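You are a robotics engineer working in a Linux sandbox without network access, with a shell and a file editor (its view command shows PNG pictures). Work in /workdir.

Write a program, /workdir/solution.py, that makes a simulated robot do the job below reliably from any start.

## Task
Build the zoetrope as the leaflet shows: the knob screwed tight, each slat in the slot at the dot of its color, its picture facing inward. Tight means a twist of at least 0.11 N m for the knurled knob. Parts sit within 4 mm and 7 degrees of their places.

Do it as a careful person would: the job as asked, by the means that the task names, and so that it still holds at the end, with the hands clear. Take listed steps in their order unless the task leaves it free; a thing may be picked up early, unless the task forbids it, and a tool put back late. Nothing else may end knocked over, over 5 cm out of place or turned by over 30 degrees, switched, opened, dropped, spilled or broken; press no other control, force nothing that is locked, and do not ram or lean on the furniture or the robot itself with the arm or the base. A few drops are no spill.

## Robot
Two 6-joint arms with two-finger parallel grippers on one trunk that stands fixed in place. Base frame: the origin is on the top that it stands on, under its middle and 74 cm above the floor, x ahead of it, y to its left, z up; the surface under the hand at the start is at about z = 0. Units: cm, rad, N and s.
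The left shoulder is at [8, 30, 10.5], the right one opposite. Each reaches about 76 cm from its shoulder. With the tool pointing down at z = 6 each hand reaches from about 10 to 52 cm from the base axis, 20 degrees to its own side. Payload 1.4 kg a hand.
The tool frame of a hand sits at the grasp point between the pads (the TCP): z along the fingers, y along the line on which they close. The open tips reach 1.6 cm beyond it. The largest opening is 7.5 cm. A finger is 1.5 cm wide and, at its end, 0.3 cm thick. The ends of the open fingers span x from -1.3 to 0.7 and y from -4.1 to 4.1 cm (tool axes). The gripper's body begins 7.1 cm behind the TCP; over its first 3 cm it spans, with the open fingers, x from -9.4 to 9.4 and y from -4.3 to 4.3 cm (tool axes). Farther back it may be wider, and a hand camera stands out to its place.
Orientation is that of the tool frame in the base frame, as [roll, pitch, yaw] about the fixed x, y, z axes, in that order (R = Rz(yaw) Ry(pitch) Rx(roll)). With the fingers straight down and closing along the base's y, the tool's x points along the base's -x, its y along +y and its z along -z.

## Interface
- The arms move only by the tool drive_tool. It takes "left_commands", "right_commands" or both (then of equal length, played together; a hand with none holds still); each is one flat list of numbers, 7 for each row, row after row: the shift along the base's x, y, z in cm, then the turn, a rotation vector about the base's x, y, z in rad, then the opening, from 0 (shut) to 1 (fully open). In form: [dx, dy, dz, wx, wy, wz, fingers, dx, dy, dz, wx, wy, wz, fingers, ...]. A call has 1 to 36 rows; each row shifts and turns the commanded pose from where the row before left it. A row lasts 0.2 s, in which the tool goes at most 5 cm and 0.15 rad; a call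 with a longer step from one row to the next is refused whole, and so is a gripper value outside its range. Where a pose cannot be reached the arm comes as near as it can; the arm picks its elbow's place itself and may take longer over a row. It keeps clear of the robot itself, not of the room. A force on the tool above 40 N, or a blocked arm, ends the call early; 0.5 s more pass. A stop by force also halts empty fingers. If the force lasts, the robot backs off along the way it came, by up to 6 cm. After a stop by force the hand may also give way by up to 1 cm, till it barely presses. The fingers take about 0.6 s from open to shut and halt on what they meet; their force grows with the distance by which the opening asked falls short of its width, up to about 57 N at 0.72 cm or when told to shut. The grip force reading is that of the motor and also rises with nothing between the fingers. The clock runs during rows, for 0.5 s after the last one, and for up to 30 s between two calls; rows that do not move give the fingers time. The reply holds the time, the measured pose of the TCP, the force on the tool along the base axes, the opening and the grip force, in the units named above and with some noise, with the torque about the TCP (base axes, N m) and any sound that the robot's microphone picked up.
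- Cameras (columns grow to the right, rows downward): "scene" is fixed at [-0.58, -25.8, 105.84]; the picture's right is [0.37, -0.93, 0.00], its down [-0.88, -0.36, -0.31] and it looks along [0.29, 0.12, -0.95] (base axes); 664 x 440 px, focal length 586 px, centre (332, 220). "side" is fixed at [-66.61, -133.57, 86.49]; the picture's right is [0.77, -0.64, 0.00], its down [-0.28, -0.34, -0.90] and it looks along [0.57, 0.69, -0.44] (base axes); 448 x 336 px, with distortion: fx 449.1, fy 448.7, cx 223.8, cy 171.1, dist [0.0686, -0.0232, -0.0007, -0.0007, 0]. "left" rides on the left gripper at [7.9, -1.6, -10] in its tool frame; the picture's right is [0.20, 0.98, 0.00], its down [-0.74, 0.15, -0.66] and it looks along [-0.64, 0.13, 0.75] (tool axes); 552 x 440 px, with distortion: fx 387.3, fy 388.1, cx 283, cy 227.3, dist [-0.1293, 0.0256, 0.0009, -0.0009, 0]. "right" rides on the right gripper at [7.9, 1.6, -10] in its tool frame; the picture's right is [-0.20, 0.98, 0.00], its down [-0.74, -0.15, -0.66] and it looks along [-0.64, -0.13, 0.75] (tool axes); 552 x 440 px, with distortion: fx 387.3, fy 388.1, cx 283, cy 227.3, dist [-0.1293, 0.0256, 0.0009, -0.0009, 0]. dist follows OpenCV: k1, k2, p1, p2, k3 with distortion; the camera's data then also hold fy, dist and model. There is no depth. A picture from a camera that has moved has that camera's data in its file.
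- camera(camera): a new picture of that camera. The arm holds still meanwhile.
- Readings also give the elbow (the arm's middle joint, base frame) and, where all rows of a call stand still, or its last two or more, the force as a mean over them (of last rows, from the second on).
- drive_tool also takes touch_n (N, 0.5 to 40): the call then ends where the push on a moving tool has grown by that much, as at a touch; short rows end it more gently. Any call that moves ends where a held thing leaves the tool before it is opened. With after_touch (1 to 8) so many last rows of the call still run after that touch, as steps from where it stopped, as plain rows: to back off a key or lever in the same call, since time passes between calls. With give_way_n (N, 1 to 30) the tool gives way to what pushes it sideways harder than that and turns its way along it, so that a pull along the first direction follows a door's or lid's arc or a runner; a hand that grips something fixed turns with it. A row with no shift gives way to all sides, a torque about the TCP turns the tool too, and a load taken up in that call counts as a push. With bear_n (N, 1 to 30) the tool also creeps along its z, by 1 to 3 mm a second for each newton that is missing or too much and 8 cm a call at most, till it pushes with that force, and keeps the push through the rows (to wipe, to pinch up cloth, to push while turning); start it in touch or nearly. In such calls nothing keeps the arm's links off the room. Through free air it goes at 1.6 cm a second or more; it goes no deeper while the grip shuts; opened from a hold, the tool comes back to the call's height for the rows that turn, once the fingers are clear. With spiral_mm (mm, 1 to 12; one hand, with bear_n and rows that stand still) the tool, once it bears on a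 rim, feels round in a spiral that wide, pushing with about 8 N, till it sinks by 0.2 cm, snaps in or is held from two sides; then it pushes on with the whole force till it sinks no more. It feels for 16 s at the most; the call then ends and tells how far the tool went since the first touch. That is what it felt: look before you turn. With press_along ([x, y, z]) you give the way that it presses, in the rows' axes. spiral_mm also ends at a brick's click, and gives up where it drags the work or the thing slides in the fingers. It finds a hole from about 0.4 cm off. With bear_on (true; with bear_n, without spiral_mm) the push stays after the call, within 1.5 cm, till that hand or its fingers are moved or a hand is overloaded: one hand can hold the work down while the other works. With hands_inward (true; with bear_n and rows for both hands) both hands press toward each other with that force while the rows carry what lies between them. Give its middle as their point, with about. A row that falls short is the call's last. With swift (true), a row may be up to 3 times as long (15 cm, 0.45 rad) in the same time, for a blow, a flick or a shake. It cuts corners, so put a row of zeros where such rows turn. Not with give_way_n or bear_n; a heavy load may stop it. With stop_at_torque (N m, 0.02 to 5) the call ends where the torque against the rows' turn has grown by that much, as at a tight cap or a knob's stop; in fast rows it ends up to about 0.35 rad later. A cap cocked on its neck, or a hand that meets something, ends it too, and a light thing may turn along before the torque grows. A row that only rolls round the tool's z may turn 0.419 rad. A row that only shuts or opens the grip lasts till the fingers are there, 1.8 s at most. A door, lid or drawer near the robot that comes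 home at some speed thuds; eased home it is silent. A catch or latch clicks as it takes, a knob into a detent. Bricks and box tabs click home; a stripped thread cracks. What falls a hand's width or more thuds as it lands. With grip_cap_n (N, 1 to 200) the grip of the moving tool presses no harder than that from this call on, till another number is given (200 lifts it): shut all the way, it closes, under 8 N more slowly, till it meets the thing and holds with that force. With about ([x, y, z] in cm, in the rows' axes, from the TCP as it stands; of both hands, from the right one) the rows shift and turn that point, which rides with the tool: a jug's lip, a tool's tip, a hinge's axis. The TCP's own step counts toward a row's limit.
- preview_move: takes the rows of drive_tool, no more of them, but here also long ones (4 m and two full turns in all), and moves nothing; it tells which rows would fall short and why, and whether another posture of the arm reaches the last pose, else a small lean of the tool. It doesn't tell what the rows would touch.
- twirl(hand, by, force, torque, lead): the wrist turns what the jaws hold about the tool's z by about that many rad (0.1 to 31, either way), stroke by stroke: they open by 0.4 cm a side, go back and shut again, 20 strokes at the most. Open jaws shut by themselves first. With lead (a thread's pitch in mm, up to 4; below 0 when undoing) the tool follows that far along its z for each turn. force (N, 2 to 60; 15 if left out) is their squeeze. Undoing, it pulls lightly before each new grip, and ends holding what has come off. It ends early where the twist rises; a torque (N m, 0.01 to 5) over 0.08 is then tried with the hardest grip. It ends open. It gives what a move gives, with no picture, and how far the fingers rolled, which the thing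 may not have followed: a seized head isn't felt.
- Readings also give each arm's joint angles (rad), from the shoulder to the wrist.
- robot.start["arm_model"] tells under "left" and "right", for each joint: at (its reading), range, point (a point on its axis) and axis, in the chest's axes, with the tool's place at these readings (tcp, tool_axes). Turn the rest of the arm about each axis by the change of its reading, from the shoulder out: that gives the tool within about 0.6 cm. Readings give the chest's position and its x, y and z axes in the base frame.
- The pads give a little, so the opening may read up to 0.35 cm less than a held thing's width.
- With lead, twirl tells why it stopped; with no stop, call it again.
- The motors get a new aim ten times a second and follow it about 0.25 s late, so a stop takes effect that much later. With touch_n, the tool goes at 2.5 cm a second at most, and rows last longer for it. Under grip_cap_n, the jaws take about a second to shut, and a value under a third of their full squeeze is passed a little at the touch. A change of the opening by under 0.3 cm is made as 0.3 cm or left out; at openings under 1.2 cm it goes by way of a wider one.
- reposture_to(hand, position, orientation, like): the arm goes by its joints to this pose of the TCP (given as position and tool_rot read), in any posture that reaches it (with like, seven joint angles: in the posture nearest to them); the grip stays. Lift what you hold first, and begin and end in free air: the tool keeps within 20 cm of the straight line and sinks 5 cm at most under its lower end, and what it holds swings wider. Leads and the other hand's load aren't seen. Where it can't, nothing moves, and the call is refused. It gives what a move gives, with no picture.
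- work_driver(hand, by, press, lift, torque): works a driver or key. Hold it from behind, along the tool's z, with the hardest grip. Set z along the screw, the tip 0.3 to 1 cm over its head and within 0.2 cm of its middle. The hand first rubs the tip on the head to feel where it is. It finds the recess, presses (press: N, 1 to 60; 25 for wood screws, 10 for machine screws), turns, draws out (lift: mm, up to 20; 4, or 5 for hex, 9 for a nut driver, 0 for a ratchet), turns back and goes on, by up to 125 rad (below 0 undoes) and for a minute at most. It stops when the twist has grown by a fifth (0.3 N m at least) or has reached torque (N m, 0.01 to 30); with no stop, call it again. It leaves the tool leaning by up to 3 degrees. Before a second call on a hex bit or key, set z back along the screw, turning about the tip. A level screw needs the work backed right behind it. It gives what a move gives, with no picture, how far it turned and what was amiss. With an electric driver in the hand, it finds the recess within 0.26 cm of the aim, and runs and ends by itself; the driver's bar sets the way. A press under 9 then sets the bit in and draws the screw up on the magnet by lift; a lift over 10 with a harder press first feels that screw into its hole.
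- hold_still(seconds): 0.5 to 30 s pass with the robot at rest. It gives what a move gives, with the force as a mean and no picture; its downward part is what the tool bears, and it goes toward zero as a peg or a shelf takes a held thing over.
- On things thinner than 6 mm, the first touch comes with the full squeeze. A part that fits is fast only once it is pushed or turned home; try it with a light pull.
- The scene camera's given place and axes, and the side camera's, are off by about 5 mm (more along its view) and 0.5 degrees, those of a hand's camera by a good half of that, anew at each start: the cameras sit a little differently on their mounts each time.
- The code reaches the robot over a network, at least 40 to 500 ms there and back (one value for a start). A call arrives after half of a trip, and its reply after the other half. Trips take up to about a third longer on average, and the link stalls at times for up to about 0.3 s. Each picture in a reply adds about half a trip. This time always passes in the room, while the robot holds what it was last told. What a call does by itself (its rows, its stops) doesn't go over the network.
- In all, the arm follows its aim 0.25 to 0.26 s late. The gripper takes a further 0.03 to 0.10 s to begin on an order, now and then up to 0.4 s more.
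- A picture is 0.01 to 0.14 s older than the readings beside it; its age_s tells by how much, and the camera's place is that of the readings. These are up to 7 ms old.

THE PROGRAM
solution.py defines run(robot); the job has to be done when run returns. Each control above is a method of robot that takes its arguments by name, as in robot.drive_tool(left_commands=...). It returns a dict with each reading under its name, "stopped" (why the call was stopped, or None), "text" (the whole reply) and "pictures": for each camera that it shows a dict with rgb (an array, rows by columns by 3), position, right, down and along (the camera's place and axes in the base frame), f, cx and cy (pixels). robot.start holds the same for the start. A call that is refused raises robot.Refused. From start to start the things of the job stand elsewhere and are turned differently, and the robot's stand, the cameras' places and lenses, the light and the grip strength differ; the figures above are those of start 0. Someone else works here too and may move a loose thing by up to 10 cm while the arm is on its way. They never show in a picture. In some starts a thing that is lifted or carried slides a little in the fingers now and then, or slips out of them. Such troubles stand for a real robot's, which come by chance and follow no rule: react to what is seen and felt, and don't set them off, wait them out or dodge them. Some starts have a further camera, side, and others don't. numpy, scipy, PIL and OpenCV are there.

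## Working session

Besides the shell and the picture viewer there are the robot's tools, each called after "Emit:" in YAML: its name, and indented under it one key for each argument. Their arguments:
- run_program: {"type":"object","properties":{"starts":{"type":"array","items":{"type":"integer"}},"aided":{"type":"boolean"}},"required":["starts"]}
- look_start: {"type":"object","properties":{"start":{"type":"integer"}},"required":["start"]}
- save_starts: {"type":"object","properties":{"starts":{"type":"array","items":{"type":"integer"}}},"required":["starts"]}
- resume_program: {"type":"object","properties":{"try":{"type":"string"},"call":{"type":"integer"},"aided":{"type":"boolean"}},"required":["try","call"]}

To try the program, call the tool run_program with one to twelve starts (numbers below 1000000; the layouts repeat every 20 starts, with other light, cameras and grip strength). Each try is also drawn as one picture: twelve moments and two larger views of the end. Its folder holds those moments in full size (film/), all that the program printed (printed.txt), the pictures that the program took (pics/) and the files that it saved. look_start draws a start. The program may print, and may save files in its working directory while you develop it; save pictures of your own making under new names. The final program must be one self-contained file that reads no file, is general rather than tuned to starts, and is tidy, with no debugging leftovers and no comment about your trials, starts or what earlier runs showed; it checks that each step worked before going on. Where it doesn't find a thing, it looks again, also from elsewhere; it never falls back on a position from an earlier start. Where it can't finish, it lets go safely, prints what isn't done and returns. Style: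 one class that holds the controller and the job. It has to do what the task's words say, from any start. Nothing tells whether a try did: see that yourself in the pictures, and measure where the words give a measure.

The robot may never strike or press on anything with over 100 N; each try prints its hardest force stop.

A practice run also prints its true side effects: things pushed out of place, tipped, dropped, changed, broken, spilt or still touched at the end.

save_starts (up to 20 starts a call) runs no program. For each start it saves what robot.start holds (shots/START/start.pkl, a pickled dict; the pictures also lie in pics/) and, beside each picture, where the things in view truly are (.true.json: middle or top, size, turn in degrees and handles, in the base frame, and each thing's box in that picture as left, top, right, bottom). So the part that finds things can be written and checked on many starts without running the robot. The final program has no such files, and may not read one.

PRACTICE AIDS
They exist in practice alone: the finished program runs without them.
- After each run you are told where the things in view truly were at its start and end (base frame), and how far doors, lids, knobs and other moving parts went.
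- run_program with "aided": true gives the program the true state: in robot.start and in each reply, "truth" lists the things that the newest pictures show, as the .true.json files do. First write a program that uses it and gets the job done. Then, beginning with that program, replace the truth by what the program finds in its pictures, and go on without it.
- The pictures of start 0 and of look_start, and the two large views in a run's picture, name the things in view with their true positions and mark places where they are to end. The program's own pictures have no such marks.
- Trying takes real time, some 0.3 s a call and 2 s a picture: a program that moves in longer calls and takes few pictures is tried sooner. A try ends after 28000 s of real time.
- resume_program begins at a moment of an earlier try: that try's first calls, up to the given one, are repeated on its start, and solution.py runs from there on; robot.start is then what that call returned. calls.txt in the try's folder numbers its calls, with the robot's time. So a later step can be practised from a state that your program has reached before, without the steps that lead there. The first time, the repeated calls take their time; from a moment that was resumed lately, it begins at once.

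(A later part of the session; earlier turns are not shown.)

View /workdir/v/a.png

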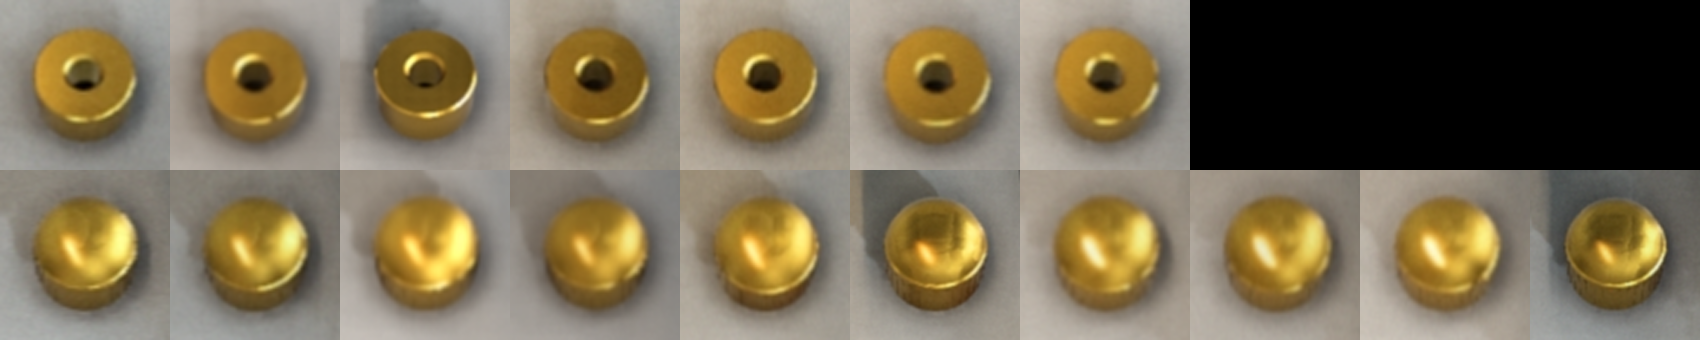

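```bash
cd /workdir && cat src/a_core.py
```

```text
"""Builds the zoetrope: bearing, disc and knob with the right hand, then the slats with the left.

Lengths are in cm, angles in rad. A pose is a pair (point, rotation matrix) in the base frame.
Things are found by matching models of the kit's parts to the pictures: probes (pairs of points
with a known contrast) give a rough place, and the model's edges then give the exact one.
"""
from types import SimpleNamespace as Record

import cv2
import numpy as np
from scipy.optimize import linear_sum_assignment
from scipy.spatial import ConvexHull
from scipy.spatial.transform import Rotation

X, Y, Z = np.eye(3)
DEG = np.pi / 180
GREY = np.ones(3)
NONE = np.zeros(3)
BRASS = np.array([150.0, 120.0, 30.0])


# ---------------------------------------------------------------- geometry

def rot(vector):
    return Rotation.from_rotvec(vector).as_matrix()


def rotvec(matrix):
    return Rotation.from_matrix(matrix).as_rotvec()


def unit(v):
    return v / (np.linalg.norm(v, axis=-1, keepdims=True) + 1e-12)


def wrap(angle):
    return (angle + np.pi) % (2 * np.pi) - np.pi


def bearing_of(v):
    return np.arctan2(v[1], v[0])


def at_height(point, z):
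    return np.array([point[0], point[1], z])


def upright(point, yaw=0.0):
    return np.asarray(point, float), rot(yaw * Z)


def attitude(heading, lean=0.0):
    """Fingers down and leaning ahead by lean; the hand's camera looks along heading."""
    return rot(heading * Z) @ rot(-lean * Y) @ np.diag([-1.0, 1.0, -1.0])


def compose(a, b):
    return a[0] + a[1] @ b[0], a[1] @ b[1]


def invert(a):
    return -a[1].T @ a[0], a[1].T


def place(pose, points):
    return np.asarray(points) @ pose[1].T + pose[0]


def between(a, b, share):
    return a[0] + share * (b[0] - a[0]), rot(share * rotvec(b[1] @ a[1].T)) @ a[1]


def shifted(pose, shift):
    return pose[0] + shift, pose[1]


def apart(a, b):
    """The distance between two poses as seen from above."""
    return np.linalg.norm((a[0] - b[0])[:2])


def swing(a, b):
    """The smallest rotation that takes direction a to direction b."""
    axis = np.cross(a, b)
    return rot(unit(axis) * np.arctan2(np.linalg.norm(axis), a @ b))


def spokes(count):
    angles = (np.arange(count) + 0.5) * 2 * np.pi / count
    return np.c_[np.cos(angles), np.sin(angles), np.zeros(count)]


# ---------------------------------------------------------------- the arms' reach

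def arm_geometry(description, chest):
    turning = np.linalg.norm(description["axis"], axis=1) > 0.5
    at, limits, points, axes = (np.array(description[key], float)[turning] for key in ("at", "range", "point", "axis"))
    tool = place(chest, description["tcp"]), chest[1] @ rot(rotvec(np.array(description["tool_axes"], float).T))
    return Record(at=at, limits=limits, points=place(chest, points), axes=unit(axes) @ chest[1].T, tool=tool)


def joint_margin(arm, pose):
    """How far the joints stay from their limits at this pose; below zero if it is out of reach."""
    angles = arm.at.copy()
    angles[0] += arm.axes[0, 2] * bearing_of(pose[0] - arm.points[0])
    for _ in range(40):
        link, axes, points = upright(NONE), [], []
        for axis, point, turn in zip(arm.axes, arm.points, rot(arm.axes * (angles - arm.at)[:, None])):
            axes.append(link[1] @ axis)
            points.append(place(link, point))
            link = compose(link, (point - turn @ point, turn))
        tool = compose(link, arm.tool)
        error = np.r_[pose[0] - tool[0], 20 * rotvec(pose[1] @ tool[1].T)]
        if np.linalg.norm(error) < 0.02:
            return min((angles - arm.limits[:, 0]).min(), (arm.limits[:, 1] - angles).min())
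        slopes = np.c_[np.cross(axes, tool[0] - np.array(points)), 20 * np.array(axes)]
        step = np.linalg.solve(slopes @ slopes.T + 0.5 * np.eye(6), slopes @ error)
        angles += step * min(1, 0.4 / np.abs(step).max())
        angles[2] = max(angles[2], 0.14)
    return -1.0


def eased(arm, pose):
    """The pose, with the tool tipped away from the shoulder as far as it takes to reach it."""
    axis = unit(np.cross(pose[0] - arm.points[0], Z))
    for tip in np.arange(0, 50, 2) * DEG:
        tipped = pose[0], rot(tip * axis) @ pose[1]
        if joint_margin(arm, tipped) > 0.035:
            return tipped
    return pose


# ---------------------------------------------------------------- models
# An edge sample is five vectors: point, tangent, outward direction, the step in colour when
# going outward (zero: any), and a direction from which it has to be seen (zero: any).
# A probe is two points and the contrast from the first to the second. A solid is a set of planes.

def samples(*fields):
    return np.stack(np.broadcast_arrays(*[np.atleast_2d(f).astype(float) for f in fields]), 1)


def line(a, b, outward, step=NONE, facing=NONE, count=5):
    shares = np.linspace(0, 1, count + 2)[1:-1, None]
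    return samples(a + shares * (b - a), unit(b - a), outward, unit(step), facing)


def circle(centre, radius, count, step=NONE, facing=0.0):
    out = spokes(count)
    return samples(centre + radius * out, np.cross(Z, out), out, unit(step), facing * out)


def hull(points):
    return np.unique(ConvexHull(points).equations.round(6), axis=0)


def block(half_x, half_y, z0, z1):
    return hull([[x, y, z] for x in (-half_x, half_x) for y in (-half_y, half_y) for z in (z0, z1)])


def post(radius, z0, z1):
    return hull(np.vstack([radius * spokes(12) + z * Z for z in (z0, z1)]))


def model(edges=(), solids=(), probes=(), profiles=()):
    return Record(edges=np.concatenate([np.zeros((0, 5, 3)), *edges]), solids=list(solids),
                  probes=np.concatenate([np.zeros((0, 3, 3)), *probes]), profiles=list(profiles))


def moved(part, pose):
    edges, probes = part.edges.copy(), part.probes.copy()
    edges[:, [0, 1, 2, 4]] = edges[:, [0, 1, 2, 4]] @ pose[1].T
    edges[:, 0] += pose[0]
    probes[:, :2] = place(pose, probes[:, :2])
    normals = [s[:, :3] @ pose[1].T for s in part.solids]
    return model([edges], [np.c_[n, s[:, 3] - n @ pose[0]] for n, s in zip(normals, part.solids)], [probes])


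def joined(*parts):
    return model([p.edges for p in parts], [s for p in parts for s in p.solids],
                 [p.probes for p in parts], [s for p in parts for s in p.profiles])


def cover(part):
    """A part that only hides what lies behind it."""
    return model(solids=part.solids)


def outline(profile, step, eye):
    """Edge samples along the silhouette of a convex turned shape, given by its (radius, height) corners."""
    profile = np.asarray(profile, float)
    along = np.diff(profile, axis=0)
    normals = np.vstack([[0, -1], unit(np.c_[along[:, 1], -along[:, 0]]), [0, 1]])
    found = []
    for (radius, z), below, above in zip(profile, normals, normals[1:]):
        ring = circle(z * Z, radius, int(16 + 14 * radius), step)
        sight = eye - ring[:, 0]
        sides = [((n[0] * ring[:, 2] + n[1] * Z) * sight).sum(1) for n in (below, above)]
        ring[:, 2] = unit((below + above)[0] * ring[:, 2] + (below + above)[1] * Z)
        found.append(ring[sides[0] * sides[1] < 0])
    for a, b, n in zip(profile, profile[1:], normals[1:]):
        reach = n[0] * np.hypot(*eye[:2])
        offset = n[0] * a[0] + n[1] * (a[1] - eye[2])
        if abs(offset) < reach:
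            for side in (1, -1):
                out = rot((bearing_of(eye) + side * np.arccos(offset / reach)) * Z) @ X
                found.append(line(a[0] * out + a[1] * Z, b[0] * out + b[1] * Z, n[0] * out + n[1] * Z, step,
                                  count=1 + int(3 * np.linalg.norm(b - a))))
    return np.concatenate(found)


def hidden(eye, points, solids):
    """Which points lie behind one of the solids."""
    sight = points - eye
    near = 1 - 0.3 / np.linalg.norm(sight, axis=1)
    result = np.zeros(len(points), bool)
    for planes in solids:
        rate = sight @ planes[:, :3].T
        cut = -(planes[:, :3] @ eye + planes[:, 3] + 0.03) / np.where(np.abs(rate) < 1e-9, 1e-9, rate)
        enter = np.where(rate < 0, cut, 0).max(1)
        result |= (enter < np.where(rate < 0, np.inf, cut).min(1)) & (enter < near)
    return result


# ---------------------------------------------------------------- pictures

def tone(rgb):
    return np.log(np.asarray(rgb, np.float32) + 12)


def contrast(first, second):
    return tone(second) - tone(first)


def hue_step(colour):
    """The step from a colour to any grey, brightness aside."""
    return tone(colour).mean() - tone(colour)


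def make_view(picture):
    u, _, v = np.linalg.svd(np.array([picture["right"], picture["down"], picture["along"]], float).T)
    rgb = np.asarray(picture["rgb"], np.float32)
    return Record(rgb=rgb, tone=tone(cv2.GaussianBlur(rgb, (0, 0), 0.8)), free=np.ones(rgb.shape[:2], np.float32),
                  eye=np.array(picture["position"], float), axes=u @ v, pivot=None, solids=[],
                  focal=np.array([picture["f"], picture.get("fy", picture["f"])], float),
                  centre=np.array([picture["cx"], picture["cy"]], float),
                  dist=np.array(picture.get("dist", np.zeros(5)), float))


def mask_solids(view):
    """Marks the pixels that the view's own solids take up."""
    rows, columns = view.free.shape
    grid = np.stack(np.meshgrid(np.arange(1.5, columns, 4), np.arange(1.5, rows, 4)), -1)
    lens = np.c_[np.vstack([np.diag(view.focal), [0, 0]]), [*view.centre, 1]]
    rays = cv2.undistortPoints(grid.reshape(-1, 1, 2), lens, view.dist).reshape(-1, 2)
    covered = hidden(view.eye, view.eye + 30 * np.c_[rays, np.ones(len(rays))] @ view.axes.T, view.solids)
    covered = cv2.dilate(covered.reshape(grid.shape[:2]).astype(np.float32), np.ones((3, 3)))
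    view.free = 1 - cv2.resize(covered, (columns, rows))


def project(view, points):
    q = (points - view.eye) @ view.axes
    depth = np.maximum(q[..., 2], 0.5)
    x, y = q[..., 0] / depth, q[..., 1] / depth
    k1, k2, p1, p2, k3 = view.dist
    r2 = np.minimum(x * x + y * y, 2.0)
    gain = 1 + r2 * (k1 + r2 * (k2 + r2 * k3))
    return np.stack([x * gain + 2 * p1 * x * y + p2 * (r2 + 2 * x * x),
                     y * gain + 2 * p2 * x * y + p1 * (r2 + 2 * y * y)], -1) * view.focal + view.centre


def pixels(image, spots):
    grid = np.asarray(spots, np.float32).reshape(-1, spots.shape[-2], 2)
    values = cv2.remap(image, grid, None, cv2.INTER_LINEAR, borderMode=cv2.BORDER_REPLICATE)
    return values.reshape(spots.shape[:-1] + image.shape[2:])


def in_picture(view, spots, margin=2):
    size = np.array(view.free.shape[::-1]) - 1
    return np.all((spots >= margin) & (spots <= size - margin), axis=-1)


def likeness(seen, expected):
    """From 0 to 1: how well a contrast matches the expected one, by hue more than by brightness."""
    seen, expected = (c - 0.55 * c.mean(-1, keepdims=True) for c in (seen, expected))
    strength = np.linalg.norm(seen, axis=-1) / np.linalg.norm(expected, axis=-1)
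    agreement = (unit(seen) * unit(expected)).sum(-1)
    return np.clip(2.5 * strength - 0.4, 0, 1) * np.clip((agreement - 0.7) / 0.25, 0, 1)


def probe_scores(view, probes, shifts):
    """The share of the probes in sight that match, for each shift."""
    if not len(probes):
        return np.zeros(len(shifts))
    first, second = (project(view, probes[:, k] + shifts[:, None]) for k in (0, 1))
    in_sight = (in_picture(view, first) & in_picture(view, second)) * pixels(view.free, first) * pixels(view.free, second)
    match = likeness(pixels(view.tone, second) - pixels(view.tone, first), probes[:, 2])
    return (match * in_sight).sum(1) / (in_sight.sum(1) + 1 + 0.1 * len(probes))


def probes_in_sight(view, part, pose):
    local = place(invert(pose), view.eye)
    behind = hidden(local, part.probes[:, 0], part.solids) | hidden(local, part.probes[:, 1], part.solids)
    return moved(model(probes=[part.probes[~behind]]), pose).probes


def search(view, part, pose, reach, step, turns=(0.0,)):
    """The place near pose where the part's probes match best: (score, pose)."""
    ticks = [np.arange(-int(r / step), int(r / step) + 1) * step for r in np.broadcast_to(reach, 2)]
    shifts = np.stack(np.meshgrid(*ticks, 0.0), -1).reshape(-1, 3)
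    best = (-1.0, pose)
    for turn in turns:
        turned = pose[0], rot(turn * Z) @ pose[1]
        scores = probe_scores(view, probes_in_sight(view, part, turned), shifts)
        smooth = cv2.GaussianBlur(scores.reshape(len(ticks[1]), -1), (3, 3), 0.5).ravel()
        if smooth.max() > best[0]:
            best = smooth.max(), (pose[0] + shifts[smooth.argmax()], turned[1])
    return best


def edge_offsets(view, spots, normals, steps, reach):
    """How far along each normal the nearest matching edge lies, in pixels, and its strength.

    From afar only the expected step in colour counts; close by, any step that doesn't contradict it.
    """
    ticks = np.arange(-reach - 1.5, reach + 1.51, 0.5)
    strips = pixels(view.rgb, spots[:, None] + normals[:, None] * ticks[:, None])
    slope, tone_slope = ((s[:, 4:] - s[:, :-4] + s[:, 3:-1] - s[:, 1:-3]) / 1.5 for s in (strips, tone(strips)))
    ticks = ticks[3:-3]
    response = 100 * np.einsum("nsc,nc->ns", tone_slope, steps)
    if reach <= 4:
        response = np.linalg.norm(slope, axis=2) * (cv2.blur(response, (3, 1)) >= 0)
    before, here, after = response[:, :-2], response[:, 1:-1], response[:, 2:]
    peaks = (here >= before) & (here > after) & (here > 6)
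    merit = np.where(peaks, np.sqrt(np.abs(here)) * np.exp(-0.5 * (ticks / reach) ** 2), 0)
    pick = np.arange(len(spots)), merit.argmax(1)
    fraction = 0.25 * (before - after)[pick] / np.minimum((before - 2 * here + after)[pick], -1e-6)
    found = peaks[pick]
    return np.where(found, ticks[pick[1]] + fraction, 0), np.where(found, here[pick], 0)


def edges_in_sight(view, part, pose):
    """The part's visible edge samples, with their places and outward normals in the picture."""
    eye = place(invert(pose), view.eye)
    edges = np.concatenate([part.edges, *[outline(*shape, eye) for shape in part.profiles]])
    edges = edges[((eye - edges[:, 0]) * edges[:, 4]).sum(1) >= 0]
    edges = edges[~hidden(eye, edges[:, 0], part.solids) & ~hidden(view.eye, place(pose, edges[:, 0]), view.solids)]
    spots = project(view, place(pose, edges[:, 0]))
    tangents, outward = (project(view, place(pose, edges[:, 0] + 0.02 * edges[:, k])) - spots for k in (1, 2))
    normals = unit(tangents[:, ::-1] * [1, -1])
    normals *= np.sign((normals * outward).sum(1))[:, None]
    keep = in_picture(view, spots, 3)
    return edges[keep], spots[keep], normals[keep]


def fit(view, part, prior, spread, reaches, start=None, pivot=None):
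    """Moves the part from its prior pose till its edges lie on those in the picture.

    spread is how far the prior may be off: three shifts, then three turns, along the part's own
    axes. The part spins about its origin, but it tilts about pivot if one is given.
    """
    centre = NONE if pivot is None else place(invert(prior), pivot)

    def posed(x):
        tilt = rot([x[3], x[4], 0])
        return compose(prior, (centre + tilt @ (x[:3] - centre), tilt @ rot(x[5] * Z)))

    x = np.zeros(6)
    if start is not None:
        shift, turn = compose(invert(prior), start)
        tilt = swing(Z, turn[:, 2])
        x = np.r_[centre + tilt.T @ (shift - centre), rotvec(tilt)[:2], bearing_of((tilt.T @ turn)[:, 0])]
    stiffness = information = np.diag(1 / np.asarray(spread, float) ** 2)
    good = weights = np.zeros(1)
    for reach in reaches:
        edges, spots, normals = edges_in_sight(view, part, posed(x))
        if len(edges) < 4:
            good = weights = np.zeros(1)
            break
        offsets, strengths = edge_offsets(view, spots, normals, edges[:, 3], reach)
        slopes = np.stack([((project(view, place(posed(x + 1e-4 * e), edges[:, 0])) - spots) * normals).sum(1) / 1e-4
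                           for e in np.eye(6)], 1)
        change = np.zeros(6)
        for scale in np.geomspace(0.6 * reach + 1, max(0.7, 0.2 * reach), 6):
            weights = np.minimum(strengths / 25, 1) / (1 + ((offsets - slopes @ change) / scale) ** 2) ** 2
            information = slopes.T @ (slopes * weights[:, None]) + stiffness
            change = np.linalg.solve(information, slopes.T @ (weights * offsets) - stiffness @ x)
        x = x + change
        good = (np.abs(offsets - slopes @ change) < 1.2) & (strengths > 0)
    return Record(pose=posed(x), share=good.mean(), count=int(good.sum()),
                  merit=weights.sum() - 0.5 * x @ stiffness @ x, doubt=np.sqrt(np.diag(np.linalg.inv(information))))


def best(results):
    return max(results, key=lambda result: result.merit)


def brass_only(view):
    """The view with everything brass-coloured painted in one flat colour, and the rest in grey."""
    hue = view.tone - np.median(view.tone[view.free > 0][::7], axis=0)
    yellow = (hue[..., 0] + hue[..., 1]) / 2 - hue[..., 2]
    orange = np.abs(hue[..., 0] - hue[..., 1] - 0.15 * yellow) - 0.2 * yellow
    share = (np.clip((yellow - 0.2) / 0.25, 0, 1) * np.clip(2 - orange / 0.1, 0, 1))[..., None]
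    rgb = (share * BRASS + (1 - share) * 120).astype(np.float32)
    return Record(**{**vars(view), "rgb": rgb, "tone": tone(rgb)})
```

```bash
cd /workdir && cat src/b_kit.py
```

```text
# ---------------------------------------------------------------- the kit

COLOURS = {"red": (170, 35, 35), "orange": (215, 105, 35), "yellow": (205, 175, 45), "green": (60, 135, 55),
           "teal": (45, 160, 150), "blue": (35, 70, 170), "purple": (100, 45, 135), "pink": (210, 115, 145),
           "brown": (100, 65, 45), "white": (200, 195, 190)}
SLOT_ANGLE = {colour: -36 * DEG * k for k, colour in enumerate(COLOURS)}
LEAFLET_ORDER = ("orange", "red", "white", "brown", "pink", "yellow", "purple", "blue", "teal", "green")
DARK, TRAY_GREY = 55 * GREY, 130 * GREY

TRAY_FLOOR = 0.4
COLLAR_TOP, SPINDLE_TIP = 3.5, 9.2
BEARING_HEIGHT, PLATE_THICKNESS, HUB_TOP = 1.42, 0.57, 2.4
MOUNTED_PLATE = COLLAR_TOP + BEARING_HEIGHT + PLATE_THICKNESS
KNOB_SEAT = MOUNTED_PLATE + HUB_TOP + 0.1
SLOT_RADIUS, SOCKET_HEIGHT = 6.853, 1.27
SLAT_LENGTH, SLAT_HALF_WIDTH, SLAT_HALF_THICKNESS, TONGUE_HALF_WIDTH = 10.0, 1.9, 0.2, 1.25
TRAY_SOCKETS = [np.array([6.6 * (row - 1.5), 7.0 * (column - 1), 0.0]) for row, column in
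                ((0, 0), (0, 1), (0, 2), (1, 0), (1, 1), (1, 2), (2, 1), (2, 2), (3, 0), (3, 2))]
TRAY_HALF_WIDTH = 12.5


def probe_ring(inner, outer, count, step):
    """Probes from one circle to another, each given as (radius, height)."""
    return samples(inner[0] * spokes(count) + inner[1] * Z, outer[0] * spokes(count) + outer[1] * Z, step)


def finger_model(opening):
    corners = np.array([[0.89, 2.34, -5.52], [0.78, 0.69, -1.3], [0.71, 0.23, 1.58],
                        [0.56, 0, 1.56], [-0.6, 0, 1.54], [-4.25, 0, -3.52]])
    root = [[0.9, 0, -1.3], [2, 0, -6], [2, 2.6, -7.5], [-4.5, 0, -7.5], [-4.5, 2.6, -7.5]]
    edges, solids, probes = [], [moved(model(solids=[block(3.2, 5.0, -9, -6.6)]), upright(-1.2 * X)).solids[0]], []
    for side in (1, -1):
        a, b, c, d, e, f = corners * [1, side, 1] + side * opening / 2 * Y
        solids += [hull([b, c, d, e, f]), hull([a, b, f, *(root * np.array([1, side, 1]) + side * opening / 2 * Y)])]
        own = [line(0.7 * a + 0.3 * b, b, side * Y, GREY, count=10), line(b, c, side * Y, GREY, count=10),
               line(c, d, Z, GREY, count=2), line(d, e, -side * Y, GREY, count=4),
               line(e, 0.3 * e + 0.7 * f, -side * Y, GREY, count=12)]
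        edges += own
        probes += [samples(s[:, 0] - gap * s[:, 2], s[:, 0] + gap * s[:, 2], contrast(DARK, TRAY_GREY))
                   for s in own for gap in (0.08, 0.2)]
    return model(edges, solids, probes)


def foot_model():
    body = [(6, 0), (6, 1.1), (1.4, 2.8)]
    return model([circle(COLLAR_TOP * Z, 1.4, 30), circle(2.8 * Z, 1.4, 30, facing=1)],
                 [post(1.4, 2, COLLAR_TOP), post(0.42, 3, 8), post(0.32, 8, SPINDLE_TIP)],
                 [probe_ring(inner, (7.2, 0.6), 16, contrast(DARK, TRAY_GREY)) for inner in ((5.0, 1.3), (2.8, 2.2))],
                 [(body, GREY), ([(0.405, 3.8), (0.405, 7.92)], NONE),
                  ([(0.3, 8.2), (0.3, 9.08), (0.23, SPINDLE_TIP)], NONE)])


def brass_model(edges, profile):
    height = profile[-1][1]
    probes = [probe_ring((0.75, height * share), (2.2, 0.7), 8, hue_step(BRASS)) for share in (0.4, 0.8)]
    return model(edges, [], probes, [(profile, hue_step(BRASS))])


def bearing_model():
    top = BEARING_HEIGHT
    return brass_model([circle(top * Z, 0.51, 24)], [(1.195, 0), (1.25, 0.055), (1.25, top - 0.055), (1.195, top)])


def knob_model():
    dome = [(1.26 * np.cos(a), 1.42 + 0.63 * np.sin(a)) for a in np.array([0, 25, 45, 65, 80]) * DEG]
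    return brass_model([circle(1.42 * Z, 1.25, 30, facing=1)], [(1.26, 0), *dome])


def standing_slat():
    """The room that a slat takes up in its socket, where it may lean."""
    return model(solids=[hull([[x * lean, y * SLAT_HALF_WIDTH, z] for x in (1, -1) for y in (1, -1)
                               for lean, z in ((0.3, SOCKET_HEIGHT), (0.9, SLAT_LENGTH))])])


def slat_model():
    """Origin under the tongue; the picture faces -x."""
    t, w, tongue, shoulder = SLAT_HALF_THICKNESS, SLAT_HALF_WIDTH, TONGUE_HALF_WIDTH, SOCKET_HEIGHT + 0.05
    edges = []
    for s in (1, -1):
        for u in (1, -1):
            edges += [line(np.array([s * t, u * w, shoulder]), np.array([s * t, u * w, SLAT_LENGTH]), s * X + u * Y, count=20),
                      line(np.array([s * t, u * tongue, 0]), np.array([s * t, u * tongue, shoulder]), s * X + u * Y, count=4)]
        edges += [line(np.array([-t, s * y, z]), np.array([t, s * y, z]), s * Y + up * Z, facing=s * Y, count=4)
                  for y, z, up in ((w, SLAT_LENGTH, 1), (w, shoulder, -1), (tongue, 0, -1))]
    return model(edges, [block(t, w, shoulder, SLAT_LENGTH), block(t, tongue, 0, shoulder)])


def colour_match(view, pose, grey, leans):
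    """For each colour, how well it fits the slat that stands at this pose with one of these leans."""
    t, w = SLAT_HALF_THICKNESS, SLAT_HALF_WIDTH
    paint = np.concatenate([samples([[0, y, SLAT_LENGTH] for y in np.linspace(-1.5, 1.5, 5)], Z),
                            *[samples([[0, s * w, z] for z in np.linspace(2, 9.6, 9)], s * Y) for s in (1, -1)],
                            *[samples([[s * t, y, z] for y in (-1.3, 1.3) for z in (7.9, 8.6, 9.3)], s * X) for s in (1, -1)]])
    expected = contrast(TRAY_GREY, list(COLOURS.values()))
    scores = []
    for lean in leans:
        leaning = compose(pose, (NONE, rot(lean * Y)))
        points = place(leaning, paint[:, 0])
        spots = project(view, points)
        seen = (unit(view.eye - points) * (paint[:, 1] @ leaning[1].T)).sum(1) > 0.15
        seen &= in_picture(view, spots) & ~hidden(view.eye, points, view.solids)
        error = (pixels(view.tone, spots) - grey)[seen, None] - expected
        error -= 0.7 * error.mean(2, keepdims=True)
        scores.append(np.exp(-(error ** 2).sum(2) / 0.15).sum(0) / (seen.sum() + 3))
    return np.max(scores, axis=0)


def tray_model(filled):
    """The slats' tray, known by its dark sockets; filled lists those that hold a slat."""
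    w, l, h = 0.61, 1.7, SOCKET_HEIGHT
    edges = []
    for s in (1, -1):
        for z, up in ((h, 1), (0, -1)):
            edges += [line(np.array([s * w, -l, z]), np.array([s * w, l, z]), s * X + up * Z, GREY, -up * s * X),
                      line(np.array([-w, s * l, z]), np.array([w, s * l, z]), s * Y + up * Z, GREY, -up * s * Y, 3)]
        edges += [line(np.array([s * w, u * l, 0]), np.array([s * w, u * l, h]), s * X + u * Y, GREY, count=2)
                  for u in (1, -1)]
    step = contrast(45 * GREY, TRAY_GREY)
    probes = [samples([s * 0.4, u, 1.1], [s * 2.0, u, 0], step) for s in (1, -1) for u in (1, -1)]
    probes += [samples([0, u * 1.5, 1.0], [0, u * 3.1, 0], step) for u in (1, -1)]
    socket = model(edges, [block(w, l, 0, h)], probes)
    return joined(*[moved(joined(socket, standing_slat()) if k in filled else socket, upright(spot))
                    for k, spot in enumerate(TRAY_SOCKETS)])


def slot_pose(colour):
    """Where the slat of this colour stands on the disc."""
    turn = rot(SLOT_ANGLE[colour] * Z)
    return SLOT_RADIUS * turn[:, 0], turn


def disc_outline():
    """The disc as a dark round thing, however it is turned."""
    return model(probes=[probe_ring(inner, (9.2, 0.4), 20, contrast(DARK, TRAY_GREY)) for inner in ((7.0, 0.5), (3.2, 0))])


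def disc_model(filled=(), with_knob=False):
    """Origin on the plate's top; x points to the red dot."""
    w, l, h = 0.578, 1.667, SOCKET_HEIGHT
    rim = []
    for s in (1, -1):
        rim += [line(np.array([s * w, -l, h]), np.array([s * w, l, h]), s * X, count=7),
                line(np.array([-w, s * l, h]), np.array([w, s * l, h]), s * Y, count=3)]
    parts = [model([circle(HUB_TOP * Z, 1.67, 30)], [post(1.7, 0, HUB_TOP), post(8.1, -PLATE_THICKNESS, -0.05)],
                   profiles=[([(8, -PLATE_THICKNESS), (8, 0)], GREY)])]
    if with_knob:
        parts.append(model(solids=[post(1.4, HUB_TOP, HUB_TOP + 2.2)]))
    for colour, rgb in COLOURS.items():
        dot = (4.938 - SLOT_RADIUS) * X
        step = contrast(rgb, DARK)
        sector = model([*rim, circle(dot, 0.752, 20, step)], [block(w, l, 0, h)],
                       [samples(dot, dot + 1.3 * np.array([Y, -Y, -X]), step)])
        parts.append(moved(joined(sector, standing_slat()) if colour in filled else sector, slot_pose(colour)))
    return joined(*parts)
```

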